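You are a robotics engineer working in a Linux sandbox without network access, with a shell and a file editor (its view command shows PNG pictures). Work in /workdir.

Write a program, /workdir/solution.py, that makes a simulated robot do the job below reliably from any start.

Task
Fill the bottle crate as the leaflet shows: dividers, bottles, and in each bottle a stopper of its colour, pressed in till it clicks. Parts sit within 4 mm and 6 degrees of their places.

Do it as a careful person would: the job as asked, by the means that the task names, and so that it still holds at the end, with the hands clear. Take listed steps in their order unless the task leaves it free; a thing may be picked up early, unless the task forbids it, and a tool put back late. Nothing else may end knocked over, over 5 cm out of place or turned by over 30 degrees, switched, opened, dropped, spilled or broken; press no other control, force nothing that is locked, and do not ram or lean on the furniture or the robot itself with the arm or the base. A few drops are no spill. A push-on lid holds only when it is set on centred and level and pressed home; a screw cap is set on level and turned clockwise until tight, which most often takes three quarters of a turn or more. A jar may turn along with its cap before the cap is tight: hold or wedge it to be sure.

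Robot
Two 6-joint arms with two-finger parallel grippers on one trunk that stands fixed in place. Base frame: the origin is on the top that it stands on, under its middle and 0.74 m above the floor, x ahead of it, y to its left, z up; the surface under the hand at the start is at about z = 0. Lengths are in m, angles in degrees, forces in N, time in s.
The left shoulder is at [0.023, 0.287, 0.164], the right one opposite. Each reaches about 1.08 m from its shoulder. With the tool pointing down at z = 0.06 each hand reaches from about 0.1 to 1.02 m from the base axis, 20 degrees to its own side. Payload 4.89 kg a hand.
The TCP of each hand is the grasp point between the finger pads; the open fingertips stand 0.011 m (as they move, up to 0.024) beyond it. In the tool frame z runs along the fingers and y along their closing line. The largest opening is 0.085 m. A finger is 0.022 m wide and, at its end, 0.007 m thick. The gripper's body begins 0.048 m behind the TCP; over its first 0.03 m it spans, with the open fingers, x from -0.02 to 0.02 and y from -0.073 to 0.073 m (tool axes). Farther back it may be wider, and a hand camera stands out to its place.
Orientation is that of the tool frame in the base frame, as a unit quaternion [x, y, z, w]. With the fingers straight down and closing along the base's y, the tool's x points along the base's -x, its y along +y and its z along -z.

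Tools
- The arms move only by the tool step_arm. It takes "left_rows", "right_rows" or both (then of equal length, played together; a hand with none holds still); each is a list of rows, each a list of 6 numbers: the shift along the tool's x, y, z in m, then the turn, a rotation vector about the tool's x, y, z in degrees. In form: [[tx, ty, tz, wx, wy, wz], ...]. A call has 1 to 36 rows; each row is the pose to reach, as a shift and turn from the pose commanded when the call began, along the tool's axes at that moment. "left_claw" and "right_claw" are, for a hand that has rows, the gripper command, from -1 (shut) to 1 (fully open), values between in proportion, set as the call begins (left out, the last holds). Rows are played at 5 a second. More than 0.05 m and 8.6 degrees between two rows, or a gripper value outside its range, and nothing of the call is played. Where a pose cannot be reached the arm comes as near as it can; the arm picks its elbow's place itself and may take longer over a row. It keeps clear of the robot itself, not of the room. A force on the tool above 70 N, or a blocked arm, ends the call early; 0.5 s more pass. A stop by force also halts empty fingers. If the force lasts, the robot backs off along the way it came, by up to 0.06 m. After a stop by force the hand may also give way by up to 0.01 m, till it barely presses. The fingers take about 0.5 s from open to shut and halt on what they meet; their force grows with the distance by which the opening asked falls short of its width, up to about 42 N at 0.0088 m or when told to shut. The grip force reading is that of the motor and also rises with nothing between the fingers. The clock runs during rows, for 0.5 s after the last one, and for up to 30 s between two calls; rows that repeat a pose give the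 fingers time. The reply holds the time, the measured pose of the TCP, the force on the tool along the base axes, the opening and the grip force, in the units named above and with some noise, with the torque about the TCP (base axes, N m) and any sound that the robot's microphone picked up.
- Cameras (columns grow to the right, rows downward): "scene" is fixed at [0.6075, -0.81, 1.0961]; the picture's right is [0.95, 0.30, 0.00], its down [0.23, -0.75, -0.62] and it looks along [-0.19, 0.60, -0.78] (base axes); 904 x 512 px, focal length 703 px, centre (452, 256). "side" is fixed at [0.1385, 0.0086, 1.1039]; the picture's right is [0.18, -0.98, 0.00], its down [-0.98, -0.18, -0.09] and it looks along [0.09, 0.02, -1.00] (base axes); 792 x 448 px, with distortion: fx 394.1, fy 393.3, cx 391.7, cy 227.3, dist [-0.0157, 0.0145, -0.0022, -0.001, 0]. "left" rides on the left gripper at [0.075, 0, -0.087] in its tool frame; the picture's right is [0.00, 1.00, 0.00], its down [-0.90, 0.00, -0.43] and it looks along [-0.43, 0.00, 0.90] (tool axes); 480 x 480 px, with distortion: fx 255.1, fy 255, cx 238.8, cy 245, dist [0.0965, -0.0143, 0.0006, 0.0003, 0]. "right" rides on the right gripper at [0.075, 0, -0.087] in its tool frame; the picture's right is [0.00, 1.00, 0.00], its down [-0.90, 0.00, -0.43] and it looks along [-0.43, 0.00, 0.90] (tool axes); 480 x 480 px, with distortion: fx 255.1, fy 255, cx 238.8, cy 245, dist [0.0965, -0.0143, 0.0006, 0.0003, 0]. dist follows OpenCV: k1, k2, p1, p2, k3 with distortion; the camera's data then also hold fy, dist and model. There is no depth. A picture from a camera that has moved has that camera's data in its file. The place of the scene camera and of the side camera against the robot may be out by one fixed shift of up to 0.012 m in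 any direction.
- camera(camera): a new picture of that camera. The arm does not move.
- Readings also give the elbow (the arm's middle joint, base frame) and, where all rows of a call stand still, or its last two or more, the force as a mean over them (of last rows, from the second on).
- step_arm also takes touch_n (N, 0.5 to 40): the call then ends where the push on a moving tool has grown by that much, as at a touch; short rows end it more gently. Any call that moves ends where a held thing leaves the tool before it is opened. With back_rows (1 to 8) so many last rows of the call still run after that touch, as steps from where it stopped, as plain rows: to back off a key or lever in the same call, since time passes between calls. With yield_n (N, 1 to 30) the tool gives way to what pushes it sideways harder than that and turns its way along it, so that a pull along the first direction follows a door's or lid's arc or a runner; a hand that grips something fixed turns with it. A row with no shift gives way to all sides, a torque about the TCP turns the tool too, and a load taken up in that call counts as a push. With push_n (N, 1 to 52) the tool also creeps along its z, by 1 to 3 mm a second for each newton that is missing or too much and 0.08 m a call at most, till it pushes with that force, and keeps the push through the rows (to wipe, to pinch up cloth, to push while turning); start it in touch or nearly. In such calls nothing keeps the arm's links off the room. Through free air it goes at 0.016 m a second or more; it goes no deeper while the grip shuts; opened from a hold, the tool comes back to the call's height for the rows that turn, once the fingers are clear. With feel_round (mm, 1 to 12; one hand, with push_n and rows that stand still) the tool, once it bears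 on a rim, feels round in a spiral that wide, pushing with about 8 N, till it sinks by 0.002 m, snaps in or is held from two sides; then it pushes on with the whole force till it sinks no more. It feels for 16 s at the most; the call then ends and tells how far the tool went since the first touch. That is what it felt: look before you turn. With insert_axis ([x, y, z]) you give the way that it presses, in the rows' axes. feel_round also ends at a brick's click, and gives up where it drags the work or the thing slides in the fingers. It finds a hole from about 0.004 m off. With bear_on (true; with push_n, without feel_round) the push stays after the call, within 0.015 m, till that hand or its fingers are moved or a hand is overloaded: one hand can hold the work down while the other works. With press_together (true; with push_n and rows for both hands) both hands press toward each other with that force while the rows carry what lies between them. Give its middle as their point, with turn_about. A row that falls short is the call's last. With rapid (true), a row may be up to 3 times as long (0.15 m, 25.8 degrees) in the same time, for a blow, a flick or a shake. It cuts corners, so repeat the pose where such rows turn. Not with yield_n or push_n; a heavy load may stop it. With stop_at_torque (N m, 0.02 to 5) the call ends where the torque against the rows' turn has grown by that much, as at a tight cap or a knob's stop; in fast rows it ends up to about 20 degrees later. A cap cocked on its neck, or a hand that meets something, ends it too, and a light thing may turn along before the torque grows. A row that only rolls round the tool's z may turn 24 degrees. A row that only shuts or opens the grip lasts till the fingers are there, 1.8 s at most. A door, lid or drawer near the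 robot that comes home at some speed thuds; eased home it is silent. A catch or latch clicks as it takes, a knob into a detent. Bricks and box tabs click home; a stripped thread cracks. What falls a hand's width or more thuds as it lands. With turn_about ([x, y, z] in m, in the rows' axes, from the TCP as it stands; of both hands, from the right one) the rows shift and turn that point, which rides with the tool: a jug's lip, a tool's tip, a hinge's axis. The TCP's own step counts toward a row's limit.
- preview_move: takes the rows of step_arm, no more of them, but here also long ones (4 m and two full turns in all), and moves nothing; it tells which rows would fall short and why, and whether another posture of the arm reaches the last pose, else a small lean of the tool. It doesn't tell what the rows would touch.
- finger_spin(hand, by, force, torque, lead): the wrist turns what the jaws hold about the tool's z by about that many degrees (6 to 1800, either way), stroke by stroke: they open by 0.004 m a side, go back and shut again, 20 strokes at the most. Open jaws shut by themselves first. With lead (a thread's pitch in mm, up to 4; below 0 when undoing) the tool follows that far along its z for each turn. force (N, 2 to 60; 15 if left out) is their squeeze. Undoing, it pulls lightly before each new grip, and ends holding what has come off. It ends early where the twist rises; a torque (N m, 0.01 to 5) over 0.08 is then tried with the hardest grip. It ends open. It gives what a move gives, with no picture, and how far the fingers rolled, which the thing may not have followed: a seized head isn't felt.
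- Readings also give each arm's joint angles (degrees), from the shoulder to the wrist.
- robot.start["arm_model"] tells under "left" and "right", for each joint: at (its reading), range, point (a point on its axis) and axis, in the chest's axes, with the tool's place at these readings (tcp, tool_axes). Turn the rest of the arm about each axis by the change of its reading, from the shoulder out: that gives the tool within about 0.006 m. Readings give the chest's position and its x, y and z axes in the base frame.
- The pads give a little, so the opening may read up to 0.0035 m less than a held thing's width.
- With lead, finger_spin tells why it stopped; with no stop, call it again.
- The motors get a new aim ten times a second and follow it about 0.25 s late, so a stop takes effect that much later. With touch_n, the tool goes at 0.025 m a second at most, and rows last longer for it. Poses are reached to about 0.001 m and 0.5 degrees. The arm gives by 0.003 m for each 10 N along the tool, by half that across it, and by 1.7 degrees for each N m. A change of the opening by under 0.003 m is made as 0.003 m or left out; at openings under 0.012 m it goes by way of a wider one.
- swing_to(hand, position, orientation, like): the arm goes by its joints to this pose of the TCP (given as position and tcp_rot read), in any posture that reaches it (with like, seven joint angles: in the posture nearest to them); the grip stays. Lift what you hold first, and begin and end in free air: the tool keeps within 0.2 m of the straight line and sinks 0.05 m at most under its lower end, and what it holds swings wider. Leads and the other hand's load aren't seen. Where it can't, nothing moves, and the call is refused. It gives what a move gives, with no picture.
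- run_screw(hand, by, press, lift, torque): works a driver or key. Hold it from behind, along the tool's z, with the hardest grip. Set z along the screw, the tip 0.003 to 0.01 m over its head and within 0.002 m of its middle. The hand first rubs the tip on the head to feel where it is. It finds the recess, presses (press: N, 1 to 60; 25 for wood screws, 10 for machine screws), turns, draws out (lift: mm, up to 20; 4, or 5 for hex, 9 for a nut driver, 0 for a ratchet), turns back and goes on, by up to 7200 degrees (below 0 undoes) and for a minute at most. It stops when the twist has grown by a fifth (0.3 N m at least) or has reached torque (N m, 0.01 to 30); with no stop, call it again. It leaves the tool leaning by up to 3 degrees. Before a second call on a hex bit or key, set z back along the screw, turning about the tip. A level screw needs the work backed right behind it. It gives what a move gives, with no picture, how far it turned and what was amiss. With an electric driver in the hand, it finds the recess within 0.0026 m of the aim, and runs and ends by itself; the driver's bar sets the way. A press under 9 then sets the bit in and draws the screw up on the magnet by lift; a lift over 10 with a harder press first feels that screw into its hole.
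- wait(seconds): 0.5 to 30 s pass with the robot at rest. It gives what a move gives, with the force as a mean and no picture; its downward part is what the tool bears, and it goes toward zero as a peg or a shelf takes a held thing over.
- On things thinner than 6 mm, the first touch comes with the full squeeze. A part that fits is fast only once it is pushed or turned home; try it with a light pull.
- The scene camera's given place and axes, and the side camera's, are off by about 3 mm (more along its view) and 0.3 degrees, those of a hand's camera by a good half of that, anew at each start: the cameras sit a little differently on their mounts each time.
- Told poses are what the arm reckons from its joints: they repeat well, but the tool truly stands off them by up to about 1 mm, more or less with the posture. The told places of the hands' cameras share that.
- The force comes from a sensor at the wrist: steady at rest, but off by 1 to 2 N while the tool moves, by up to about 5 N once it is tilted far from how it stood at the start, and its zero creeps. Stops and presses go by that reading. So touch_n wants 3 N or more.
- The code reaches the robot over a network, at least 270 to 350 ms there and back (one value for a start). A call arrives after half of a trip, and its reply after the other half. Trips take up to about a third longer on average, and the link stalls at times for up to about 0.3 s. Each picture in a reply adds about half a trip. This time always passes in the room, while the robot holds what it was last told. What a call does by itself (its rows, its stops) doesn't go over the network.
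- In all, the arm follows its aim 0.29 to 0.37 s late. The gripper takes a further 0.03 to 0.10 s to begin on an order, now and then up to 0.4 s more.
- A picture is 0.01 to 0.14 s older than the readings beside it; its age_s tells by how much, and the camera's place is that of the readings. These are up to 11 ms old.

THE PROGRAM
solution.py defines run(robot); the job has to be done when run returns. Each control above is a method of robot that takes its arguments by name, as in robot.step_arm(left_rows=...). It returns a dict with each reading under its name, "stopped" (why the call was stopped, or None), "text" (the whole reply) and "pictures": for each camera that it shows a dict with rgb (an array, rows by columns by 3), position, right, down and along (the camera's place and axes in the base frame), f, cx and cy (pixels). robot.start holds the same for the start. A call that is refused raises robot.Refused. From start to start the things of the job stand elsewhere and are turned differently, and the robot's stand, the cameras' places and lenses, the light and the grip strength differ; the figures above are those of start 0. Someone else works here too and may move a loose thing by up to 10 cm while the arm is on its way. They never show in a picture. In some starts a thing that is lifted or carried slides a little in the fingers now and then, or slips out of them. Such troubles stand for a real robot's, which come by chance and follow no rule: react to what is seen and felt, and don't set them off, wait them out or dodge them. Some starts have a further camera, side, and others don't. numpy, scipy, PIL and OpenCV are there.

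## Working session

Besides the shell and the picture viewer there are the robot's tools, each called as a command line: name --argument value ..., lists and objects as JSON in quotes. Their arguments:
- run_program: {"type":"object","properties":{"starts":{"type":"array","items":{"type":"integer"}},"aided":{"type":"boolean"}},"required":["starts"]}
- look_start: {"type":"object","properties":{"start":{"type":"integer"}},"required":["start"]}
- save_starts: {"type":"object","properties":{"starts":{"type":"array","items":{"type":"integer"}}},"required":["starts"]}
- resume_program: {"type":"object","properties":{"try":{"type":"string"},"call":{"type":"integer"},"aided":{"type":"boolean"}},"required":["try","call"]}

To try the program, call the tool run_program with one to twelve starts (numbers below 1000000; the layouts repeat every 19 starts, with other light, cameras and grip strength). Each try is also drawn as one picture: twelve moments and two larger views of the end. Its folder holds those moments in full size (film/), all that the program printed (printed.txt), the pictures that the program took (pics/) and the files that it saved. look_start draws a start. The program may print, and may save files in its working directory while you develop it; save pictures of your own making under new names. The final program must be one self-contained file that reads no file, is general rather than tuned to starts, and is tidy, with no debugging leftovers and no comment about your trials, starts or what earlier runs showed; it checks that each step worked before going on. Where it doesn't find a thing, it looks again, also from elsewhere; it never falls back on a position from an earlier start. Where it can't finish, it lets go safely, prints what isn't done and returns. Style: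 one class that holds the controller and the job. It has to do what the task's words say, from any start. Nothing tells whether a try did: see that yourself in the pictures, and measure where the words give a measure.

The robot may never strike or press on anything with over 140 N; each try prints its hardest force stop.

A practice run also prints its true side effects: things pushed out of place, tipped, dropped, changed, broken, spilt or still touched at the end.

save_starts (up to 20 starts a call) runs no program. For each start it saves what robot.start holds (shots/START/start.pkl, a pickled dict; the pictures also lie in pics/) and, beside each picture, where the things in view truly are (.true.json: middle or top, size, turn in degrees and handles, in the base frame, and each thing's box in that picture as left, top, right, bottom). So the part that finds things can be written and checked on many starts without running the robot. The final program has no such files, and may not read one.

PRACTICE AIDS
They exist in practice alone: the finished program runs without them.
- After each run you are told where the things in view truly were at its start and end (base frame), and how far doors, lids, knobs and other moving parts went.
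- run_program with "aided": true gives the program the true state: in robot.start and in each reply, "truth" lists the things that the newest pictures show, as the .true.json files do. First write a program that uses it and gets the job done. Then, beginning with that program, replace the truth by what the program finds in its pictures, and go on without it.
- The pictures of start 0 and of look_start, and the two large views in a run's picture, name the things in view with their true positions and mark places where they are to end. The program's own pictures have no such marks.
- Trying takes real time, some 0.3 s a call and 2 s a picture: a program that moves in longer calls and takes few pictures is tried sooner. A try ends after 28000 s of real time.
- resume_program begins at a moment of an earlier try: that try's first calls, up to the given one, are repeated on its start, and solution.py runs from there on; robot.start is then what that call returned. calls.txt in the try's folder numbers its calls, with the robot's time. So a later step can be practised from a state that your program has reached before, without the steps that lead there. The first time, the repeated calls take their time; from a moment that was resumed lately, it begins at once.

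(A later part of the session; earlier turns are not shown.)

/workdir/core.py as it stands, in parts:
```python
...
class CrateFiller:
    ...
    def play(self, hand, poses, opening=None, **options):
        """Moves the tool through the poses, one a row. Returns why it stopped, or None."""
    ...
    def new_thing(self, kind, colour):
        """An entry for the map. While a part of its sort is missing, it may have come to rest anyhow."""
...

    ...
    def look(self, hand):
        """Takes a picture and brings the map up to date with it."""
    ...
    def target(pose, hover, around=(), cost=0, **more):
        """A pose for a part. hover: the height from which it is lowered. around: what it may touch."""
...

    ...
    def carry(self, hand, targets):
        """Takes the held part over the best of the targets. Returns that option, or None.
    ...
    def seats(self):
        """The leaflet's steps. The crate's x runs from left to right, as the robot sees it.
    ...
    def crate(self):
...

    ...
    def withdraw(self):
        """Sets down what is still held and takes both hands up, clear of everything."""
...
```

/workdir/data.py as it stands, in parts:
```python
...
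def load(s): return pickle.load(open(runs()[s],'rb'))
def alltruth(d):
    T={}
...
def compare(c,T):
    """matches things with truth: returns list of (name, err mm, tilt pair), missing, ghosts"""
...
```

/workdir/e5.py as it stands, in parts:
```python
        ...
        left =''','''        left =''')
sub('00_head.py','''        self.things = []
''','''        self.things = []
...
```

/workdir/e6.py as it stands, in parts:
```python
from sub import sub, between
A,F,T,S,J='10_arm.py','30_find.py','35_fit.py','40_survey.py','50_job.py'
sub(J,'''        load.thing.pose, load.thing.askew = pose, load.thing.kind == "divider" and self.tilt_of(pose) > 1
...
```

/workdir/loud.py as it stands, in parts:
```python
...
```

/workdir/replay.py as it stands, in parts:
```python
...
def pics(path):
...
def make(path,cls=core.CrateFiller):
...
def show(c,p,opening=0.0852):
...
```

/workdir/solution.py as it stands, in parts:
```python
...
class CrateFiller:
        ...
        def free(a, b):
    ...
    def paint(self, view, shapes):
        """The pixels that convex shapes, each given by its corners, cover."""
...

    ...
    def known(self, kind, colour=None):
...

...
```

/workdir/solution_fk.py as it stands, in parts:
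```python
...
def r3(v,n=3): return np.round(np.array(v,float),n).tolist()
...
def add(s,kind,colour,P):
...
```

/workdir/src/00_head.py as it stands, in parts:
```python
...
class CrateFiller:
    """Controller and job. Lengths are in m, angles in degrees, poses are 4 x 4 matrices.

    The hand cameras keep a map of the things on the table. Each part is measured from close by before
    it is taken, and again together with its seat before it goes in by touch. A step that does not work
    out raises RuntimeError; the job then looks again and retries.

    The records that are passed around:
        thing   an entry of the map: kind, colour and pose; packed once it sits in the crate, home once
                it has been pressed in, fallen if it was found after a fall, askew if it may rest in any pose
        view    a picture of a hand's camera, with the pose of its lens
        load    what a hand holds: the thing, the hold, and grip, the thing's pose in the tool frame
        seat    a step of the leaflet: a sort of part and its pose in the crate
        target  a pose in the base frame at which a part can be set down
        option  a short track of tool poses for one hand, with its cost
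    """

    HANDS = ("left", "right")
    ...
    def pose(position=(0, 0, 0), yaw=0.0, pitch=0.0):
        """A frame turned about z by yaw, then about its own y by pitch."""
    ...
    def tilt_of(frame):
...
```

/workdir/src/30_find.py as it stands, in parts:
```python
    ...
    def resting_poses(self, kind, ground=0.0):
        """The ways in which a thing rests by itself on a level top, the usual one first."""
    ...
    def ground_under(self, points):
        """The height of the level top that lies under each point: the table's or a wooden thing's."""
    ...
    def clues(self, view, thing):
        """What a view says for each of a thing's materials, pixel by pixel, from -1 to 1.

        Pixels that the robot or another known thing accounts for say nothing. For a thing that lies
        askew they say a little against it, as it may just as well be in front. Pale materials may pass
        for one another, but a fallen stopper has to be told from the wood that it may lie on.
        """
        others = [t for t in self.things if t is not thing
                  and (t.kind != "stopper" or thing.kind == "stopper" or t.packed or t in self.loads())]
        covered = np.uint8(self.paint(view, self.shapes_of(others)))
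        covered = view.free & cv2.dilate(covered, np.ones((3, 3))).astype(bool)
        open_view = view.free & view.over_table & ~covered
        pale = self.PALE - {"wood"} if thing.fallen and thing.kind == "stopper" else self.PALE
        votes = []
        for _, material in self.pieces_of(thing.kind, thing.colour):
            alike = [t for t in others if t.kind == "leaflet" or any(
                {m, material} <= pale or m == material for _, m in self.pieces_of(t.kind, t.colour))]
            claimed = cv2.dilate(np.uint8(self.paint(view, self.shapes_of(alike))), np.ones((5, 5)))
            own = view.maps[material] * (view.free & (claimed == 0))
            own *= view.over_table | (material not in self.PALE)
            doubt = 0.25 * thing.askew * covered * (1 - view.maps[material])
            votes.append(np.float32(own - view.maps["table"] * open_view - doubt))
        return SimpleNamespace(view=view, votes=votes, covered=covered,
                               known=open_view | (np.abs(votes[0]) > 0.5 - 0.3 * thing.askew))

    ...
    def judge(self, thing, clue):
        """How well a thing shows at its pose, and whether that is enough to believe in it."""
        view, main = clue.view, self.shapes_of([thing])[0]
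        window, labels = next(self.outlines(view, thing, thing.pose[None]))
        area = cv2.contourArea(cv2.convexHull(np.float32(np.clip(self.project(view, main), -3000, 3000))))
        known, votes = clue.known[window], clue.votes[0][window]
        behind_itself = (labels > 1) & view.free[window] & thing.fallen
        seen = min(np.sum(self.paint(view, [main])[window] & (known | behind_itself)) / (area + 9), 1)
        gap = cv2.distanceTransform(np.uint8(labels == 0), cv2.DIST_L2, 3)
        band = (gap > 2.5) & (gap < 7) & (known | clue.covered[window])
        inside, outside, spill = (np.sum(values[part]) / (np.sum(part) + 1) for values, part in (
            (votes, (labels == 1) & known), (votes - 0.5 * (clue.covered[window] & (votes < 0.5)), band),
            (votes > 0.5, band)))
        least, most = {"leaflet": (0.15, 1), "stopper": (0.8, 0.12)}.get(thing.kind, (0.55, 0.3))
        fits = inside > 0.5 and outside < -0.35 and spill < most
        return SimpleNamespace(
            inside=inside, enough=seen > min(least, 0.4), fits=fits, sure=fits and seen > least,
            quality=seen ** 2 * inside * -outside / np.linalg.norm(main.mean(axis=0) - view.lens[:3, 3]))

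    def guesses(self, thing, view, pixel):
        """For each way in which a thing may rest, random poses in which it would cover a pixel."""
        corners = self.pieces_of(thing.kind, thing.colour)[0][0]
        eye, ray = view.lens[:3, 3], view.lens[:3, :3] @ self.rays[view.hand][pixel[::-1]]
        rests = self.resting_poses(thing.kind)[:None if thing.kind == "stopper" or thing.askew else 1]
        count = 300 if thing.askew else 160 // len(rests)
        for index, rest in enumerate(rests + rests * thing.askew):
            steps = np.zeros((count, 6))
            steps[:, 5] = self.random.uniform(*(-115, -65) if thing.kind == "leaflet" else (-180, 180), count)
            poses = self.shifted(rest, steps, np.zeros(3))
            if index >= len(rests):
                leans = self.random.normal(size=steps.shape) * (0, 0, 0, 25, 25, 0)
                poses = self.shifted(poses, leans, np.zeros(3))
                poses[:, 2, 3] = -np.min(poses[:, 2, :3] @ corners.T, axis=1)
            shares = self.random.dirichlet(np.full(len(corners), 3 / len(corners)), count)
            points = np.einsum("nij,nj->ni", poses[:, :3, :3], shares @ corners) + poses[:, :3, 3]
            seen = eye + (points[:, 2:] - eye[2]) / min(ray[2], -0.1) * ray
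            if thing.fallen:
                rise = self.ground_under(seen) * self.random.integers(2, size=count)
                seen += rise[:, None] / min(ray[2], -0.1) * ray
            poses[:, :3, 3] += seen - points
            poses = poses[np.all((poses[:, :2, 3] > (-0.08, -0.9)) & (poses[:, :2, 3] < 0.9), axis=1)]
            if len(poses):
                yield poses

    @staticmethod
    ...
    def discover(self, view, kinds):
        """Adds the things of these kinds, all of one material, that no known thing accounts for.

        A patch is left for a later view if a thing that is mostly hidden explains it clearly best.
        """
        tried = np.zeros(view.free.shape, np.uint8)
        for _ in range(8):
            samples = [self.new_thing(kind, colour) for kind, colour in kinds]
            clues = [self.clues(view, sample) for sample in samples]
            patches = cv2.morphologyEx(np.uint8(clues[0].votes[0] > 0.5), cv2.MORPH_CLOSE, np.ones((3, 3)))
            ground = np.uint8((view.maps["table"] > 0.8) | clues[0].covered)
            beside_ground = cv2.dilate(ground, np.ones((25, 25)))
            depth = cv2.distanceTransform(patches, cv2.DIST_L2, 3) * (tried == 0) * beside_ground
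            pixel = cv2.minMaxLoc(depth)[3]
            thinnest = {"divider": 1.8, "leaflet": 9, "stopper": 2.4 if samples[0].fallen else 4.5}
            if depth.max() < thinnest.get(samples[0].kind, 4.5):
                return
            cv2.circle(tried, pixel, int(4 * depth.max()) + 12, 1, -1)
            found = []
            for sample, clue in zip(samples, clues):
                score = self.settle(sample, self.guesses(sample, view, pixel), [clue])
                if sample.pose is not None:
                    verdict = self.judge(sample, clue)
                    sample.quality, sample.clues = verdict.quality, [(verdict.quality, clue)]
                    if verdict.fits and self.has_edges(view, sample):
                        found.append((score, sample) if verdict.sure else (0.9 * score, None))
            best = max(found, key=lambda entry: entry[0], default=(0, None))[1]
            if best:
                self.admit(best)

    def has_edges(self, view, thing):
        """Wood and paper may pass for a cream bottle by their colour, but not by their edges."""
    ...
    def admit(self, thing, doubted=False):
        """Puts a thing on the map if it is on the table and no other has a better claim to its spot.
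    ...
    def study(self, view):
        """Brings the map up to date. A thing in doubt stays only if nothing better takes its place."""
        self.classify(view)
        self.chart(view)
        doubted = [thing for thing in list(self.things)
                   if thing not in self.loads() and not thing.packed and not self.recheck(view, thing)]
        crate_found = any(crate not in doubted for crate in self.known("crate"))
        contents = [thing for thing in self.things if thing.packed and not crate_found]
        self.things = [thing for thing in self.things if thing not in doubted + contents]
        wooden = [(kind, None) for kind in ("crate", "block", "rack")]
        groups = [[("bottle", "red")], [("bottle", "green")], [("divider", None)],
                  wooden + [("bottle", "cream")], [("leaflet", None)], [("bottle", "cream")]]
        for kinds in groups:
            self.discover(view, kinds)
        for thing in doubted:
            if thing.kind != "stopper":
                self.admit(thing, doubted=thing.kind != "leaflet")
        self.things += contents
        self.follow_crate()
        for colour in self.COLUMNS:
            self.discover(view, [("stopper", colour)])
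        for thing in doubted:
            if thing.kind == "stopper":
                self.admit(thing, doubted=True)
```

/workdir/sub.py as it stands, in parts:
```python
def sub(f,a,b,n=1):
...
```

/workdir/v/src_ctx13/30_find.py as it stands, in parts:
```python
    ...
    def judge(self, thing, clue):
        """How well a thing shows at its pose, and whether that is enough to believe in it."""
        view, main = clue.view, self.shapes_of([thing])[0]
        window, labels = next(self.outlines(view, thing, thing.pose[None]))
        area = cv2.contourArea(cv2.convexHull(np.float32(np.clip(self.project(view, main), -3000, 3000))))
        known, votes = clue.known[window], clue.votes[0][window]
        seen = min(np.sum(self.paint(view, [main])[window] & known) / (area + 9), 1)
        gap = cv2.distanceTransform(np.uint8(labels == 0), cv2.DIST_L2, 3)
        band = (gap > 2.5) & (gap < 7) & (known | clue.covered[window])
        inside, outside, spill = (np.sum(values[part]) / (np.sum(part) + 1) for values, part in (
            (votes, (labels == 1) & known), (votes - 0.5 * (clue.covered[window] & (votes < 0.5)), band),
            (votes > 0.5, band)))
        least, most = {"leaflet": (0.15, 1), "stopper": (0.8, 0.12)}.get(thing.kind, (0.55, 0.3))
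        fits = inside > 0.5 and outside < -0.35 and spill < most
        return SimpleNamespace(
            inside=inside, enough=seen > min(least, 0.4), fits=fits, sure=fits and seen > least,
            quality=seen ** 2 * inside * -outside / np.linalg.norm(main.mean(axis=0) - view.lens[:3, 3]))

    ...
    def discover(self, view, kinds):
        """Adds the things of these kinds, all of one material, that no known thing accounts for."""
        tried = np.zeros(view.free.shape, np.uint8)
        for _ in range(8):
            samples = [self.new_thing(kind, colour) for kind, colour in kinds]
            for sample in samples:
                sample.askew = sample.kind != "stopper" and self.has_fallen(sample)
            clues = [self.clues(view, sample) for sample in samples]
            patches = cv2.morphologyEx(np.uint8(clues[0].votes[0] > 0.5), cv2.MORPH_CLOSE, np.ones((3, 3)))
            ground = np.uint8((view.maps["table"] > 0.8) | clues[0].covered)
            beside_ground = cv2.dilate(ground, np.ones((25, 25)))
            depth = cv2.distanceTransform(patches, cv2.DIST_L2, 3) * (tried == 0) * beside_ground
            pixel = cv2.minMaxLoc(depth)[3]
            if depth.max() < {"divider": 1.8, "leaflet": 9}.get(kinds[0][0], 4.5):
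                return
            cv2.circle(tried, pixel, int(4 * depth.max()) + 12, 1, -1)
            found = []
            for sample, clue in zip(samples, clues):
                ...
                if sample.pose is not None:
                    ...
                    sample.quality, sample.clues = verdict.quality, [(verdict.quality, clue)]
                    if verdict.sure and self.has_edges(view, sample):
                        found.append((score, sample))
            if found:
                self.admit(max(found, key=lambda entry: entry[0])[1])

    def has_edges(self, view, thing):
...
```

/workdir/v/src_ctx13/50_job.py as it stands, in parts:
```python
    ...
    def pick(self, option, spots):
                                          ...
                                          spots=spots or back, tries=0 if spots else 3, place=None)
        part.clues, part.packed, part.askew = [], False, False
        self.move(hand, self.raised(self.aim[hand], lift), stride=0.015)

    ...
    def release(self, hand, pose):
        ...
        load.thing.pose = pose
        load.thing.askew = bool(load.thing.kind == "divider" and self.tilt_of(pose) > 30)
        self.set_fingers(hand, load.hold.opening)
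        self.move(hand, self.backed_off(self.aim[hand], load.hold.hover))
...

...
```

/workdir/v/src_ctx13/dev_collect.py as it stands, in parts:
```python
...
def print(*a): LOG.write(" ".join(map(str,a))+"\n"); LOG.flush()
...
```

```bash
cd /workdir && export OMP_NUM_THREADS=1 && python3 - <<'E'
from sub import *
sub('30_find.py','''        behind_itself = (labels > 1) & view.free[window] & thing.fallen
        seen = min(np.sum(self.paint(view, [main])[window] & (known | behind_itself)) / (area + 9), 1)
''','''        seen = min(np.sum(self.paint(view, [main])[window] & known) / (area + 9), 1)
''')
sub('30_find.py','''        """Adds the things of these kinds, all of one material, that no known thing accounts for.

        A patch is left for a later view if a thing that is mostly hidden explains it clearly best.
        """
''','''        """Adds the things of these kinds, all of one material, that no known thing accounts for."""
''')
sub('30_find.py','''                    if verdict.fits and self.has_edges(view, sample):
                        found.append((score, sample) if verdict.sure else (0.9 * score, None))
            best = max(found, key=lambda entry: entry[0], default=(0, None))[1]
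            if best:
                self.admit(best)
''','''                    if verdict.sure and self.has_edges(view, sample):
                        found.append((score, sample))
            if found:
                self.admit(max(found, key=lambda entry: entry[0])[1])
''')
sub('30_find.py','''        Pixels that the robot or another known thing accounts for say nothing. For a thing that lies
        askew they say a little against it, as it may just as well be in front. Pale materials may pass
''','''        Pixels that the robot or another known thing accounts for say nothing. For a thing that has
        fallen they say a little against it, as it may just as well be in front. Pale materials may pass
''')
sub('30_find.py','doubt = 0.25 * thing.askew * covered','doubt = 0.25 * thing.fallen * covered')
sub('30_find.py','0.5 - 0.3 * thing.askew))','0.5 - 0.3 * thing.fallen))')
sub('30_find.py','''        """Brings the map up to date. A thing in doubt stays only if nothing better takes its place."""
''','''        """Brings the map up to date. A thing in doubt stays only if nothing better takes its place.

        Until the crate is found, the smaller wooden things are in doubt: they may be parts of it.
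        """
''')
sub('30_find.py','''        contents = [thing for thing in self.things if thing.packed and not crate_found]
''','''        if not crate_found:
            doubted += [thing for thing in self.known("block") + self.known("rack") if thing not in doubted]
        contents = [thing for thing in self.things if thing.packed and not crate_found]
''')
sub('50_job.py','''        part.clues, part.packed, part.askew = [], False, False
''','''        part.clues, part.packed, part.fallen, part.askew = [], False, False, False
''')
sub('50_job.py','''        load.thing.askew = bool(load.thing.kind == "divider" and self.tilt_of(pose) > 30)
''','''        load.thing.fallen = load.thing.askew = bool(load.thing.kind == "divider" and self.tilt_of(pose) > 30)
''')
sub('00_head.py','''it has been pressed in, fallen if it was found after a fall, askew if it may rest in any pose''','''it has been pressed in, fallen if it may lie on other things, askew if it may also lean''')
E
./mk; awk 'length>110' solution.py; python3 replay.py runs/047_start100 8; python3 t_r2.py
```

```text
003_left.png [[-0.03, 0.29], [0.71, 0.85]] [[-0.15000000596046448, 0.25]]
   new red bottle#0 [0.504, 0.422] y152 q0.86
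   new red bottle#1 [0.207, 0.611] y169 q1.94
   new green bottle#3 [0.33, 0.476] y-51 q1.30
   new green bottle#4 [0.447, 0.543] y-170 q1.83
   new cream bottle#15 [0.355, 0.577] y134 q2.01
   new cream stopper#32 [0.561, 0.322] y-90 q0.62
007_right.png [[-0.03, -0.47], [0.71, 0.85]] [[-0.15000000596046448, 0.23999999463558197]]
   new  divider#41 [0.486, -0.008] y-11 q0.82
   new  divider#42 [0.477, -0.063] y169 q0.65
   new  block#45 [0.312, -0.085] y90 q1.97
   new  block#49 [0.37, 0.145] y3 q1.05
   new  rack#54 [0.477, -0.038] y85 q0.44
   new cream stopper#64 [0.195, -0.126] y4 q2.07
   new green stopper#68 [0.349, 0.041] y162 q1.86
011_right.png [[-0.03, -0.47], [0.79, 0.85]] [[-0.15000000596046448, 0.23000000417232513]]
   gone  block#45 [0.312, -0.087] y91 q2.01
   gone  block#49 [0.353, 0.145] y2 q1.05
   gone  rack#54 [0.48, -0.037] y79 q1.23
   new  crate#80 [0.36, 0.186] y-89 q0.61
   new  block#85 [0.313, -0.086] y-90 q2.04
   new  rack#90 [0.48, -0.038] y169 q1.21
   new cream stopper#114 [0.141, 0.156] y66 q1.51
   new red stopper#118 [0.484, -0.17] y127 q2.09
   new red stopper#119 [0.233, 0.2] y-87 q1.79
   new green stopper#121 [0.482, 0.121] y-4 q2.06
015_right.png [[-0.03, -0.47], [0.79, 0.85]] [[-0.14000000059604645, 0.23999999463558197]]
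   gone cream stopper#32 [0.561, 0.322] y-90 q0.62
   new cream bottle#139 [0.363, 0.389] y-8 q2.34
   new  leaflet#164 [0.646, 0.312] y-88 q0.04
019_right.png [[-0.03, -0.49], [0.79, 0.85]] [[-0.14000000059604645, 0.27000001072883606]]
023_left.png [[-0.03, -0.49], [0.79, 0.87]] [[-0.14000000059604645, 0.25]]
027_right.png [[-0.03, -0.51], [0.79, 0.87]] [[-0.14000000059604645, 0.27000001072883606]]
031_right.png [[-0.03, -0.51], [0.79, 0.87]] [[-0.14000000059604645, 0.23999999463558197]]
[('crate', None, [0.361, -0.011]), ('stopper', 'red', [0.191, -0.093]), ('stopper', 'green', [0.251, -0.145]), ('divider', None, [0.501, -0.196]), ('block', None, [0.316, -0.287]), ('rack', None, [0.498, -0.226]), ('stopper', 'cream', [0.229, -0.398]), ('stopper', 'red', [0.536, -0.321]), ('leaflet', None, [0.654, 0.146]), ('stopper', 'cream', [0.138, -0.234]), ('stopper', 'green', [0.049, -0.192]), ('divider', None, [0.494, -0.251])]
310_right.png depth 2.7 [ 0.514 -0.206  0.056] in 0.71 True True True [('green', [0.249, -0.144, 0.0]), ('green', [0.048, -0.191, 0.0])]
316_right.png depth 7.0 [ 0.515 -0.206  0.056] in 0.79 True True True [('green', [0.251, -0.143, 0.0]), ('green', [0.048, -0.191, 0.0])]
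326_right.png depth 2.9 [ 0.515 -0.205  0.056] in 0.70 True True True [('green', [0.252, -0.143, 0.0]), ('green', [0.048, -0.191, 0.0])]
351_right.png depth 2.9 [ 0.516 -0.203  0.056] in 0.71 True True True [('green', [0.252, -0.144, 0.0]), ('green', [0.048, -0.192, 0.0])]
364_right.png depth 3.8 [ 0.518 -0.204  0.056] in 0.98 True True False [('green', [0.252, -0.143, 0.0]), ('green', [0.048, -0.192, 0.0]), ('red', [0.518, -0.204, 0.056])]
370_right.png depth 4.2 [ 0.518 -0.203  0.056] in 0.97 True True False [('green', [0.252, -0.143, 0.0]), ('green', [0.048, -0.192, 0.0]), ('red', [0.518, -0.204, 0.056])]
380_right.png depth 4.2 [ 0.517 -0.203  0.056] in 0.97 True True False [('green', [0.251, -0.144, 0.0]), ('green', [0.048, -0.191, 0.0]), ('red', [0.517, -0.203, 0.056])]
392_right.png depth 2.9 [ 0.513 -0.205  0.056] in 0.97 True True False [('green', [0.251, -0.144, 0.0]), ('green', [0.048, -0.191, 0.0]), ('red', [0.513, -0.205, 0.056])]
/422_left.png depth 2.7 [ 0.513 -0.206  0.056] in 0.96 True True False [('green', [0.049, -0.192, 0.0]), ('red', [0.513, -0.205, 0.056]), ('green', [0.251, -0.144, 0.0])]
432_right.png depth 4.2 [ 0.517 -0.203  0.056] in 0.97 True True False [('green', [0.049, -0.192, 0.0]), ('red', [0.514, -0.206, 0.056]), ('green', [0.251, -0.144, 0.0])]
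438_right.png depth 5.2 [ 0.517 -0.206  0.056] in 0.98 True True False [('green', [0.049, -0.192, 0.0]), ('red', [0.514, -0.206, 0.056]), ('green', [0.251, -0.144, 0.0])]
445_right.png depth 3.3 [ 0.516 -0.203  0.056] in 0.97 True True False [('green', [0.049, -0.192, 0.0]), ('red', [0.515, -0.205, 0.056]), ('green', [0.251, -0.144, 0.0])]
```

```bash
cd /workdir && export OMP_NUM_THREADS=1 && cat > t_r3.py <<'E'
from replay import *
from loud import Loud
path='runs/047_start103'; c=make(path,Loud); P=pics(path)
for p in P[:8]: show(c,p)
c.things=[t for t in c.things if t.kind in('crate','block','rack','leaflet') or t.colour=='green' and t.kind=='stopper']
cr=c.crate(); 
for s in c.seats()[:11]:
    x=c.new_thing(s.kind,s.colour); x.pose=cr.pose@s.pose; x.packed=True; c.things.append(x)
c.fallen.add(('stopper','red')); c.loud=('stopper',)
for p in [p for p in P if int(p['file'].split('/')[-1][:3]) in (310,316,326,351,364,370,380,392,422,432,438,445)]:
    print(p['file']); show(c,p); c.things=[t for t in c.things if not t.fallen]
E
python3 t_r3.py | grep -v "cream\|green"
```

```text
runs/047_start103/pics/310_right.png
      try red stopper [ 0.517 -0.203  0.03 ] y98 tilt180 score 108 in 0.80 fits True sure True
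      admit stopper False
runs/047_start103/pics/316_right.png
      try red stopper [ 0.519 -0.214  0.   ] y132 tilt0 score 258 in 0.49 fits False sure False
runs/047_start103/pics/326_right.png
      try red stopper [ 0.516 -0.205  0.056] y17 tilt180 score 105 in 0.72 fits True sure True
      admit stopper True
runs/047_start103/pics/351_right.png
      try red stopper [ 0.517 -0.203  0.056] y-51 tilt180 score 104 in 0.72 fits True sure True
      admit stopper True
runs/047_start103/pics/364_right.png
      try red stopper [ 0.53  -0.197  0.03 ] y-47 tilt180 score 126 in 0.83 fits True sure True
      admit stopper False
runs/047_start103/pics/370_right.png
      try red stopper [ 0.521 -0.187  0.03 ] y36 tilt180 score 137 in 0.88 fits True sure True
      admit stopper False
runs/047_start103/pics/380_right.png
      try red stopper [ 0.517 -0.203  0.056] y167 tilt180 score 143 in 0.81 fits True sure True
      admit stopper True
runs/047_start103/pics/392_right.png
      try red stopper [ 0.509 -0.202  0.03 ] y-100 tilt180 score 115 in 0.78 fits True sure True
      admit stopper False
runs/047_start103/pics/422_left.png
      try red stopper [ 0.51  -0.207  0.03 ] y118 tilt180 score 88 in 0.74 fits True sure True
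      admit stopper False
runs/047_start103/pics/432_right.png
      try red stopper [ 0.522 -0.187  0.03 ] y27 tilt180 score 140 in 0.90 fits True sure True
      admit stopper False
runs/047_start103/pics/438_right.png
      try red stopper [ 0.517 -0.206  0.056] y21 tilt180 score 167 in 0.78 fits True sure True
      admit stopper True
runs/047_start103/pics/445_right.png
      try red stopper [ 0.513 -0.196  0.03 ] y-99 tilt180 score 105 in 0.77 fits True sure True
      admit stopper False
```

```bash
cd /workdir && export OMP_NUM_THREADS=1 && python3 - <<'E'
from sub import *
sub('30_find.py','''            seen = eye + (points[:, 2:] - eye[2]) / min(ray[2], -0.1) * ray
            if thing.fallen:
                rise = self.ground_under(seen) * self.random.integers(2, size=count)
                seen += rise[:, None] / min(ray[2], -0.1) * ray
            poses[:, :3, 3] += seen - points
            poses = poses[np.all((poses[:, :2, 3] > (-0.08, -0.9)) & (poses[:, :2, 3] < 0.9), axis=1)]
            if len(poses):
                yield poses
''','''            seen, possible = eye + (points[:, 2:] - eye[2]) * upward, True
            if thing.fallen:
                rise = self.ground_under(seen + self.BLOCK[2] * upward) * self.random.integers(2, size=count)
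                seen += rise[:, None] * upward
                possible = thing.askew | (self.ground_under(seen) == rise)
            poses[:, :3, 3] += seen - points
            possible &= np.all((poses[:, :2, 3] > (-0.08, -0.9)) & (poses[:, :2, 3] < 0.9), axis=1)
            if possible.any():
                yield poses[possible]
''')
sub('30_find.py','''        rests = self.resting_poses(thing.kind)[:None if''','''        upward = ray / min(ray[2], -0.1)
        rests = self.resting_poses(thing.kind)[:None if''')
E
./mk; awk 'length>110' solution.py; python3 t_r3.py | grep -v "cream\|green"; cat src/dev_drop_tail.py
```

```text
runs/047_start103/pics/310_right.png
      try red stopper [ 0.514 -0.206  0.056] y-172 tilt180 score 100 in 0.71 fits True sure True
      admit stopper True
runs/047_start103/pics/316_right.png
      try red stopper [ 0.515 -0.207  0.056] y132 tilt180 score 251 in 0.80 fits True sure True
      admit stopper True
runs/047_start103/pics/326_right.png
      try red stopper [ 0.516 -0.205  0.056] y17 tilt180 score 105 in 0.72 fits True sure True
      admit stopper True
runs/047_start103/pics/351_right.png
      try red stopper [ 0.517 -0.203  0.056] y-51 tilt180 score 104 in 0.72 fits True sure True
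      admit stopper True
runs/047_start103/pics/364_right.png
      try red stopper [ 0.518 -0.204  0.056] y-23 tilt180 score 128 in 0.78 fits True sure True
      admit stopper True
runs/047_start103/pics/370_right.png
      try red stopper [ 0.518 -0.203  0.056] y-157 tilt180 score 133 in 0.79 fits True sure True
      admit stopper True
runs/047_start103/pics/380_right.png
      try red stopper [ 0.517 -0.203  0.056] y169 tilt180 score 141 in 0.82 fits True sure True
      admit stopper True
runs/047_start103/pics/392_right.png
      try red stopper [ 0.515 -0.206  0.026] y6 tilt0 score 108 in 0.34 fits False sure False
runs/047_start103/pics/422_left.png
      try red stopper [ 0.513 -0.206  0.056] y75 tilt180 score 80 in 0.59 fits True sure True
      admit stopper True
runs/047_start103/pics/432_right.png
      try red stopper [ 0.517 -0.203  0.056] y-34 tilt180 score 137 in 0.80 fits True sure True
      admit stopper True
runs/047_start103/pics/438_right.png
      try red stopper [ 0.517 -0.206  0.056] y128 tilt180 score 167 in 0.77 fits True sure True
      admit stopper True
runs/047_start103/pics/445_right.png
      try red stopper [ 0.516 -0.203  0.056] y-146 tilt180 score 105 in 0.69 fits True sure True
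      admit stopper True
class Drop(Real):
    ODDS=dict(divider=1,bottle=.5,stopper=.5); due=None; armed=False
    def complete(s,seat):
        if not hasattr(s,'rng'): s.rng=np.random.default_rng(int(s.robot.start['pictures']['left']['rgb'].sum()))
        s.armed=s.rng.uniform()<s.ODDS[seat.kind]; ok=super().complete(seat)
        if not ok: s.withdraw()
        return ok or not any(s.held.values())
    def play(s,hand,poses,opening=None,**k):
        if s.held[hand] and s.armed and not k:
            if s.due is None: s.due=int(s.rng.integers(2,14))
            if s.due<len(poses):
                n,s.due,s.armed=s.due,None,False; L=s.held[hand]
                if n: super().play(hand,poses[:n])
                print('DROP',L.thing.kind,r3((s.aim[hand]@L.grip)[:3,3]))
                super().play(hand,poses[n:n+1],L.hold.width+.008); return super().play(hand,[s.aim[hand]]*3,0)
            s.due-=len(poses)
        return super().play(hand,poses,opening,**k)
CLS=Drop
```

```bash
cd /workdir && export OMP_NUM_THREADS=1 && cat > src/dev_onwood_tail.py <<'E'
class OnWood(Real):
    """each stopper is once let fall over the block or the rack"""
    armed=False
    def complete(s,seat):
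        if not hasattr(s,'rng'): s.rng=np.random.default_rng(int(s.robot.start['pictures']['left']['rgb'].sum()))
        s.armed=seat.kind=='stopper'; ok=super().complete(seat)
        if not ok: s.withdraw()
        return ok or not any(s.held.values())
    def insert(s,hand,seat):
        if not s.armed: return super().insert(hand,seat)
        s.armed=False; L=s.held[hand]; W=s.known('block')+s.known('rack'); w=W[s.rng.integers(len(W))]; size=getattr(s,w.kind.upper())
        at=w.pose@s.pose((*(s.rng.uniform(-.3,.3,2)*size[:2]),size[2]+s.rng.uniform(.01,.05)))
        o=s.carry(hand,[s.target(at,0.01)])
        if o is None: return
        print('DROP stopper on',w.kind,r3((s.aim[hand]@L.grip)[:3,3]))
        s.play(hand,[s.aim[hand]],L.hold.width+.008); s.play(hand,[s.aim[hand]]*3,0)
CLS=OnWood
E
cat > t_surveys.py <<'E'
"""replays the surveys of recorded runs with old and new core; lists missing things and ghosts"""
import sys,glob,pickle,importlib,numpy as np,cv2,data
from types import SimpleNamespace as NS
core=importlib.import_module(sys.argv[1]); bad=0;n=0
for path in sorted(sum((glob.glob(f'runs/{r}_start*') for r in sys.argv[2:]),[])):
    try: d=data.job(path)
    except Exception: continue
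    S=[]
    for sh in d['shots']:
        if 'survey' not in sh['caller'] and 'explore' not in sh['caller']: break
        S.append(sh)
    c=core.CrateFiller(NS(start=d['start']))
    for sh in S:
        c.state=sh['state']; c.robot.camera=lambda camera:dict(pictures={camera:sh['pic']}); c.look(sh['hand'])
    out,miss,ghost=data.compare(c,data.alltruth(dict(start=d['start'],shots=S))); n+=1
    if miss or ghost: bad+=1; print(path,len(S),'miss',miss,'ghost',ghost,flush=True)
print(sys.argv[1],'bad',bad,'of',n)
E
./mk real onwood; (python3 t_surveys.py core 027 030 039 040 045 > v/surv_new.txt 2>&1 &) ; python3 t_surveys.py core_old 027 030 039 040 045 > v/surv_old.txt 2>&1; sleep 20; cat v/surv_old.txt v/surv_new.txt | cut -c1-220
```

```text
runs/027_start31 7 miss [] ghost [('stopper', 'cream', [0.59, -0.06], 0)]
runs/030_start41 7 miss [] ghost [('block', None, [0.22, -0.24], 0)]
runs/030_start48 8 miss [('divider rack', [0.57, -0.271])] ghost []
runs/039_start41 7 miss [] ghost [('block', None, [0.22, -0.24], 0)]
runs/039_start57 8 miss [] ghost [('stopper', 'cream', [0.61, 0.3], 89)]
runs/040_start62 8 miss [('boldo box', [0.33, -0.84])] ghost []
runs/040_start66 8 miss [] ghost [('stopper', 'cream', [0.53, 0.38], 0)]
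runs/045_start81 13 miss [('boldo box', [0.33, -0.84])] ghost []
runs/045_start82 9 miss [] ghost [('crate', None, [0.31, -0.06], 0)]
runs/045_start86 8 miss [('divider rack', [0.57, -0.271])] ghost []
core_old bad 10 of 40
runs/027_start31 7 miss [] ghost [('stopper', 'cream', [0.59, -0.06], 0)]
runs/030_start41 7 miss [] ghost [('block', None, [0.22, -0.24], 0)]
runs/030_start48 8 miss [('divider rack', [0.57, -0.271])] ghost []
runs/039_start41 7 miss [] ghost [('block', None, [0.22, -0.24], 0)]
runs/039_start57 8 miss [] ghost [('stopper', 'cream', [0.61, 0.3], 89)]
runs/040_start62 8 miss [('boldo box', [0.33, -0.84])] ghost []
runs/040_start66 8 miss [] ghost [('stopper', 'cream', [0.53, 0.38], 0)]
runs/045_start81 13 miss [('boldo box', [0.33, -0.84])] ghost [('stopper', 'cream', [0.56, 0.12], 0), ('stopper', 'cream', [0.57, 0.51], 0)]
runs/045_start82 9 miss [] ghost [('crate', None, [0.31, -0.06], 0)]
runs/045_start86 8 miss [('divider rack', [0.57, -0.271])] ghost []
core bad 10 of 40
```

```bash
cd /workdir && ./mk real onwood && tail -16 solution.py | cut -c1-160 && ls runs | tail -3
```

```text
    """each stopper is once let fall over the block or the rack"""
    armed=False
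    def complete(s,seat):
        if not hasattr(s,'rng'): s.rng=np.random.default_rng(int(s.robot.start['pictures']['left']['rgb'].sum()))
        s.armed=seat.kind=='stopper'; ok=super().complete(seat)
        if not ok: s.withdraw()
        return ok or not any(s.held.values())
    def insert(s,hand,seat):
        if not s.armed: return super().insert(hand,seat)
        s.armed=False; L=s.held[hand]; W=s.known('block')+s.known('rack'); w=W[s.rng.integers(len(W))]; size=getattr(s,w.kind.upper())
        at=w.pose@s.pose((*(s.rng.uniform(-.3,.3,2)*size[:2]),size[2]+s.rng.uniform(.01,.05)))
        o=s.carry(hand,[s.target(at,0.01)])
        if o is None: return
        print('DROP stopper on',w.kind,r3((s.aim[hand]@L.grip)[:3,3]))
        s.play(hand,[s.aim[hand]],L.hold.width+.008); s.play(hand,[s.aim[hand]]*3,0)
CLS=OnWood
047_start102
047_start103
047_start104
```

run_program --starts '[100,103,89,90]' --aided true

```text
start 100: the program ran to its end; ended at 1009 s after 462 calls; force stops 0; side effects: none; picture: runs/049_start100/film.png
truly, at the start (base frame, m): slotted divider middle [0.486, -0.009, 0.044], turned -11.0 degrees; slotted divider middle [0.476, -0.064, 0.044], turned -11.0 degrees; cream liqueur bottle middle [0.364, 0.39, 0.075], turned 64.0 degrees; cream liqueur bottle middle [0.354, 0.579, 0.075], turned 93.0 degrees; red liqueur bottle middle [0.505, 0.426, 0.075], turned 169.0 degrees; red liqueur bottle middle [0.207, 0.612, 0.075], turned 30.0 degrees; green liqueur bottle middle [0.327, 0.483, 0.075], turned 71.0 degrees; green liqueur bottle middle [0.446, 0.547, 0.075], turned 138.0 degrees; cream stopper middle [0.196, -0.125, 0.015], turned -36.0 degrees; cream stopper middle [0.144, 0.158, 0.015],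 turned 93.0 degrees; red stopper middle [0.483, -0.167, 0.015], turned -87.0 degrees; red stopper middle [0.236, 0.202, 0.015], turned -153.0 degrees; green stopper middle [0.484, 0.121, 0.015], turned 5.0 degrees; green stopper middle [0.35, 0.041, 0.015], turned 24.0 degrees; divider rack middle [0.481, -0.036, 0.013], turned -11.0 degrees; stopper block middle [0.314, -0.085, 0.01], turned -90.0 degrees
truly, at the end (base frame, m): slotted divider middle [0.358, 0.221, 0.04], turned 0.0 degrees; slotted divider middle [0.358, 0.159, 0.04], turned 0.0 degrees; cream liqueur bottle middle [0.389, 0.251, 0.083], turned 61.0 degrees; cream liqueur bottle middle [0.328, 0.251, 0.083], turned 11.0 degrees; red liqueur bottle middle [0.389, 0.189, 0.083], turned 130.0 degrees; red liqueur bottle middle [0.328, 0.188, 0.083], turned -70.0 degrees; green liqueur bottle middle [0.328, 0.126, 0.083], turned -2.0 degrees; green liqueur bottle middle [0.389, 0.128, 0.083], turned 79.0 degrees; cream stopper middle [0.328, 0.251, 0.159], turned -56.0 degrees; cream stopper middle [0.389, 0.251, 0.159], turned 119.0 degrees; red stopper middle [0.389, 0.189, 0.159], turned -61.0 degrees; red stopper middle [0.328, 0.188, 0.159], turned -147.0 degrees; green stopper middle [0.389, 0.128, 0.159], turned -9.0 degrees; green stopper middle [0.328, 0.126, 0.159], turned -21.0 degrees; bottle crate middle [0.359, 0.19, 0.035], turned -90.0 degrees; stopper block middle [0.314, -0.085, 0.01], turned -90.0 degrees

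start 103: the program ran to its end; ended at 1235 s after 547 calls; force stops 1, the hardest at 70 N; side effects: none; picture: runs/049_start103/film.png
truly, at the start (base frame, m): slotted divider middle [0.498, -0.195, 0.044], turned -2.0 degrees; slotted divider middle [0.496, -0.251, 0.044], turned -2.0 degrees; cream liqueur bottle middle [0.225, 0.37, 0.075], turned -14.0 degrees; cream liqueur bottle middle [0.288, 0.224, 0.075], turned -92.0 degrees; red liqueur bottle middle [0.521, 0.171, 0.075], turned 83.0 degrees; red liqueur bottle middle [0.501, -0.101, 0.075], turned -32.0 degrees; green liqueur bottle middle [0.213, 0.149, 0.075], turned -115.0 degrees; green liqueur bottle middle [0.424, 0.494, 0.075], turned -165.0 degrees; cream stopper middle [0.226, -0.397, 0.015], turned 91.0 degrees; cream stopper middle [0.138, -0.233, 0.015], turned 110.0 degrees; red stopper middle [0.534, -0.32, 0.015], turned -111.0 degrees; red stopper middle [0.191, -0.091, 0.015], turned 67.0 degrees; green stopper middle [0.048, -0.192, 0.015], turned -46.0 degrees; green stopper middle [0.25, -0.143, 0.015], turned 24.0 degrees; leaflet middle [0.661, 0.143, 0.133], turned -90.0 degrees; divider rack middle [0.497, -0.223, 0.013], turned -2.0 degrees
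truly, at the end (base frame, m): slotted divider middle [0.36, -0.041, 0.04], turned 0.0 degrees; slotted divider middle [0.359, 0.021, 0.04], turned 0.0 degrees; cream liqueur bottle middle [0.33, 0.05, 0.083], turned -32.0 degrees; cream liqueur bottle middle [0.39, 0.051, 0.083], turned -112.0 degrees; red liqueur bottle middle [0.329, -0.009, 0.083], turned 69.0 degrees; red liqueur bottle middle [0.391, -0.01, 0.083], turned 23.0 degrees; green liqueur bottle middle [0.392, -0.072, 0.083], turned -140.0 degrees; green liqueur bottle middle [0.33, -0.073, 0.083], turned 116.0 degrees; cream stopper middle [0.33, 0.05, 0.159], turned -16.0 degrees; cream stopper middle [0.39, 0.051, 0.159], turned 155.0 degrees; red stopper middle [0.391, -0.01, 0.159], turned -90.0 degrees; red stopper middle [0.329, -0.009, 0.159], turned -73.0 degrees; green stopper middle [0.33, -0.073, 0.159], turned -152.0 degrees; green stopper middle [0.392, -0.072, 0.159], turned 11.0 degrees; bottle crate middle [0.359, -0.011, 0.035], turned -90.0 degrees

start 89: the program ran to its end; ended at 1613 s after 660 calls; force stops 0; side effects: none; picture: runs/049_start89/film.png
truly, at the start (base frame, m): slotted divider middle [0.565, -0.182, 0.044], turned 8.0 degrees; slotted divider middle [0.573, -0.238, 0.044], turned 8.0 degrees; cream liqueur bottle middle [0.19, 0.062, 0.075], turned -122.0 degrees; cream liqueur bottle middle [0.127, 0.176, 0.075], turned -72.0 degrees; red liqueur bottle middle [0.246, 0.343, 0.075], turned 44.0 degrees; red liqueur bottle middle [0.497, 0.219, 0.075], turned -93.0 degrees; green liqueur bottle middle [0.403, 0.143, 0.075], turned -31.0 degrees; green liqueur bottle middle [0.486, 0.428, 0.075], turned -68.0 degrees; cream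 stopper middle [0.443, -0.418, 0.015], turned -138.0 degrees; cream stopper middle [0.222, -0.07, 0.015], turned 164.0 degrees; red stopper middle [0.474, -0.286, 0.015], turned -111.0 degrees; red stopper middle [0.264, -0.177, 0.013], turned -110.0 degrees; green stopper middle [0.116, -0.127, 0.015], turned 145.0 degrees; green stopper middle [0.393, -0.165, 0.015], turned 152.0 degrees; leaflet middle [0.655, 0.116, 0.133], turned -92.0 degrees; divider rack middle [0.569, -0.21, 0.013], turned 8.0 degrees
truly, at the end (base frame, m): slotted divider middle [0.364, 0.021, 0.04], turned 0.0 degrees; slotted divider middle [0.364, -0.041, 0.04], turned -1.0 degrees; cream liqueur bottle middle [0.397, 0.051, 0.083], turned -105.0 degrees; cream liqueur bottle middle [0.334, 0.052, 0.083], turned -115.0 degrees; red liqueur bottle middle [0.334, -0.01, 0.083], turned 1.0 degrees; red liqueur bottle middle [0.394, -0.012, 0.083], turned -101.0 degrees; green liqueur bottle middle [0.395, -0.074, 0.083], turned -58.0 degrees; green liqueur bottle middle [0.333, -0.074, 0.083], turned -167.0 degrees; cream stopper middle [0.334, 0.052, 0.159], turned -136.0 degrees; cream stopper middle [0.397, 0.051, 0.159], turned 14.0 degrees; red stopper middle [0.334, -0.01, 0.159], turned -177.0 degrees; red stopper middle [0.394, -0.012, 0.159], turned -87.0 degrees; green stopper middle [0.395, -0.074, 0.159], turned -178.0 degrees; green stopper middle [0.333, -0.074, 0.159], turned -160.0 degrees; bottle crate middle [0.364, -0.01, 0.035], turned -91.0 degrees; stopper block middle [0.314, -0.285, 0.01], turned -90.0 degrees

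start 90: the program ran to its end; ended at 958 s after 460 calls; force stops 0; side effects: none; picture: runs/049_start90/film.png
truly, at the start (base frame, m): slotted divider middle [0.505, -0.247, 0.044], turned 0.0 degrees; slotted divider middle [0.505, -0.303, 0.044], turned 0.0 degrees; cream liqueur bottle middle [0.216, -0.04, 0.075], turned 138.0 degrees; cream liqueur bottle middle [0.46, 0.14, 0.075], turned -40.0 degrees; red liqueur bottle middle [0.338, 0.164, 0.075], turned 61.0 degrees; red liqueur bottle middle [0.454, 0.253, 0.075], turned 121.0 degrees; green liqueur bottle middle [0.476, -0.016, 0.075], turned 12.0 degrees; green liqueur bottle middle [0.159, 0.139, 0.075], turned -25.0 degrees; cream stopper middle [0.129, -0.305, 0.015], turned 121.0 degrees; cream stopper middle [0.478, -0.407, 0.015], turned -107.0 degrees; red stopper middle [0.396, -0.211, 0.015], turned -136.0 degrees; red stopper middle [0.403, -0.357, 0.015], turned 160.0 degrees; green stopper middle [0.722, -0.227, 0.015], turned -13.0 degrees; green stopper middle [0.202, -0.223, 0.015], turned 91.0 degrees; leaflet middle [0.644, 0.025, 0.133], turned -91.0 degrees; divider rack middle [0.505, -0.275, 0.013], turned 0.0 degrees
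truly, at the end (base frame, m): slotted divider middle [0.36, -0.03, 0.04], turned 0.0 degrees; slotted divider middle [0.36, -0.092, 0.04], turned 0.0 degrees; cream liqueur bottle middle [0.391, 0.001, 0.083], turned 127.0 degrees; cream liqueur bottle middle [0.327, 0.001, 0.083], turned -47.0 degrees; red liqueur bottle middle [0.392, -0.06, 0.083], turned 4.0 degrees; red liqueur bottle middle [0.331, -0.061, 0.083], turned 84.0 degrees; green liqueur bottle middle [0.392, -0.123, 0.083], turned 5.0 degrees; green liqueur bottle middle [0.329, -0.124, 0.083], turned -56.0 degrees; cream stopper middle [0.327, 0.001, 0.159], turned 122.0 degrees; cream stopper middle [0.391, 0.001, 0.159], turned -74.0 degrees; red stopper middle [0.331, -0.061, 0.159], turned 103.0 degrees; red stopper middle [0.392, -0.06, 0.159], turned 170.0 degrees; green stopper middle [0.329, -0.124, 0.159], turned -15.0 degrees; green stopper middle [0.392, -0.123, 0.159], turned 79.0 degrees; bottle crate middle [0.36, -0.06, 0.035], turned -90.0 degrees; leaflet middle [0.644, 0.025, 0.133], turned -91.0 degrees
```

```bash
cd /workdir && ./sumup 049; for s in 100 103 89 90; do echo "--- $s"; ./story runs/049_start$s "stopper" 600 | grep stopper | cut -c1-420; done; grep -n -i "stopped\|70 N\|force on" runs/049_start103/log.txt | cut -c1-330 | head -5
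```

```text
== 049_start89 snaps 6 thuds 0 leant 0 puts 5 END t 1613.3 cpu 299 The crate is filled.
      1    the stopper slipped out of the fingers.
      1    the fingers did not close on the stopper.
      1    the stopper does not show where it should be.
      2    the stopper slipped out of the fingers.
      1    the stopper does not show where it should be.
      2    the stopper slipped out of the fingers.
== 049_start90 snaps 6 thuds 0 leant 0 puts 0 END t 957.1 cpu 108 The crate is filled.
      6    the stopper slipped out of the fingers.
== 049_start100 snaps 6 thuds 0 leant 0 puts 1 END t 1008.4 cpu 111 The crate is filled.
      6    the stopper slipped out of the fingers.
== 049_start103 snaps 6 thuds 0 leant 0 puts 3 END t 1234.8 cpu 202 The crate is filled.
      7    the stopper slipped out of the fingers.
--- 100
stopper cream:  Pls0 DROPonrack[0.483, !stopper slipped. Prs0 ins press => True
stopper cream:  Prs0 put Prs60 DROPonblock[0.339, !stopper slipped. Prs0 ins press => True
stopper red:  Prs0 DROPonrack[0.451, !stopper slipped. Pls0 ins press => True
stopper red:  Prs0 DROPonblock[0.307, !stopper slipped. Pls0 ins press => True
stopper green:  Pls0 DROPonblock[0.286, !stopper slipped. Prs0 ins press => True
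stopper green:  Prs15 DROPonrack[0.476, !stopper slipped. Pls0 ins press => True
--- 103
stopper cream:  Pls0 DROPonrack[0.474, !stopper slipped. Prs0 ins press => True
stopper cream:  Pls0 DROPonblock[0.301, !stopper slipped. DRAG DRAG Prs43 put Prs45 ins press => True
stopper red:  Prs0 DROPonrack[0.527, !stopper slipped. Pls0 ins press => True
stopper red:  Pls0 DROPonrack[0.522, !stopper slipped. Pls13 Pls0 put Pls45 ins !stopper slipped. Prs45 put Prs45 Prs47 ins ins press => True
stopper green:  Prs0 DROPonblock[0.333, !stopper slipped. Pls0 ins press => True
stopper green:  Pls0 DROPonblock[0.314, !stopper slipped. Pls0 Pls17 ins press => True
--- 89
stopper cream:  Pls0 DROPonrack[0.572, !stopper slipped. Prs0 !fingers did not close on the stopper. Prs0 !stopper does not show. Prs0 Prs30 put Prs45 Prs47 ins press => True
stopper cream:  Prs30 put Prs45 Prs32 DROPonblock[0.328, !stopper slipped. Pls17 Pls15 put Prs45 ins press => True
stopper red:  Pls0 DROPonblock[0.302, !stopper slipped. Pls0 !stopper does not show. Prs17 ins press => True
stopper red:  Prs45 DRAG Prs30 DRAG Pls0 put Prs45 Prs47 Prs45 Prs47 DROPonrack[0.546, !stopper slipped. Prs30 put Prs45 ins press => True
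stopper green:  Pls0 DROPonrack[0.576, !stopper slipped. Prs0 ins press => True
--- 90
stopper cream:  Prs0 DROPonrack[0.532, !stopper slipped. Pls0 ins press => True
stopper cream:  Pls15 DROPonrack[0.52, !stopper slipped. Pls0 ins press => True
stopper red:  Pls0 DROPonrack[0.487, !stopper slipped. Pls0 ins press => True
stopper red:  Pls15 DROPonrack[0.514, !stopper slipped. Prs0 Prs17 ins press => True
stopper green:  Pls0 DROPonblock[0.34, !stopper slipped. Pls0 ins press => True
stopper green:  Prs15 DROPonrack[0.493, !stopper slipped. Pls0 ins press => True
57:    #39 t82.7 r n11 {'touch_n': 5} [0.335, 0.0207, 0.0746] e [1.0, -0.2, -5.0, -0.1, -0.1, -0.1] F [-0.2, 0.1, 1.0] T [-0.01, -0.08, 0.03] w 0.0059 stopped in row 10 (right) TOUCH's line, as far along as the tool got
64:    #45 t94.2 r n20 {'touch_n': 4} [0.3595, 0.021, 0.0962] e [-0.9, 0.5, -8.4, -0.3, 0.0, -0.1] F [-0.8, -0.3, 1.4] T [0.03, -0.13, 0.01] w 0.0 stopped in row 20 (right) TOUCH's line, as far along as the tool got
85:    #61 t134.6 r n11 {'touch_n': 5} [0.3361, -0.0417, 0.0762] e [-0.3, -0.0, -6.9, -0.3, -0.0, -0.0] F [-0.6, 0.1, 0.6] T [-0.05, -0.13, 0.02] w 0.0059 stopped in row 6 (right) TOUCH's line, as far along as the tool got
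92:    #67 t146.2 r n20 {'touch_n': 4} [0.3618, -0.0413, 0.0961] e [-0.3, 0.3, -8.3, -0.1, -0.1, -0.2] F [-0.7, 0.1, 0.9] T [-0.01, -0.09, 0.01] w 0.0 stopped in row 20 (right) TOUCH's line, as far along as the tool got
112:    #82 t179.7 r n11 {'touch_n': 5} [0.392, 0.0516, 0.1553] e [-0.2, 0.1, -5.7, 0.3, 0.1, 0.3] F [-0.6, 0.0, -2.4] T [0.0, -0.13, 0.01] w 0.0293 stopped in row 8 (right) TOUCH's line, as far along as the tool got
```

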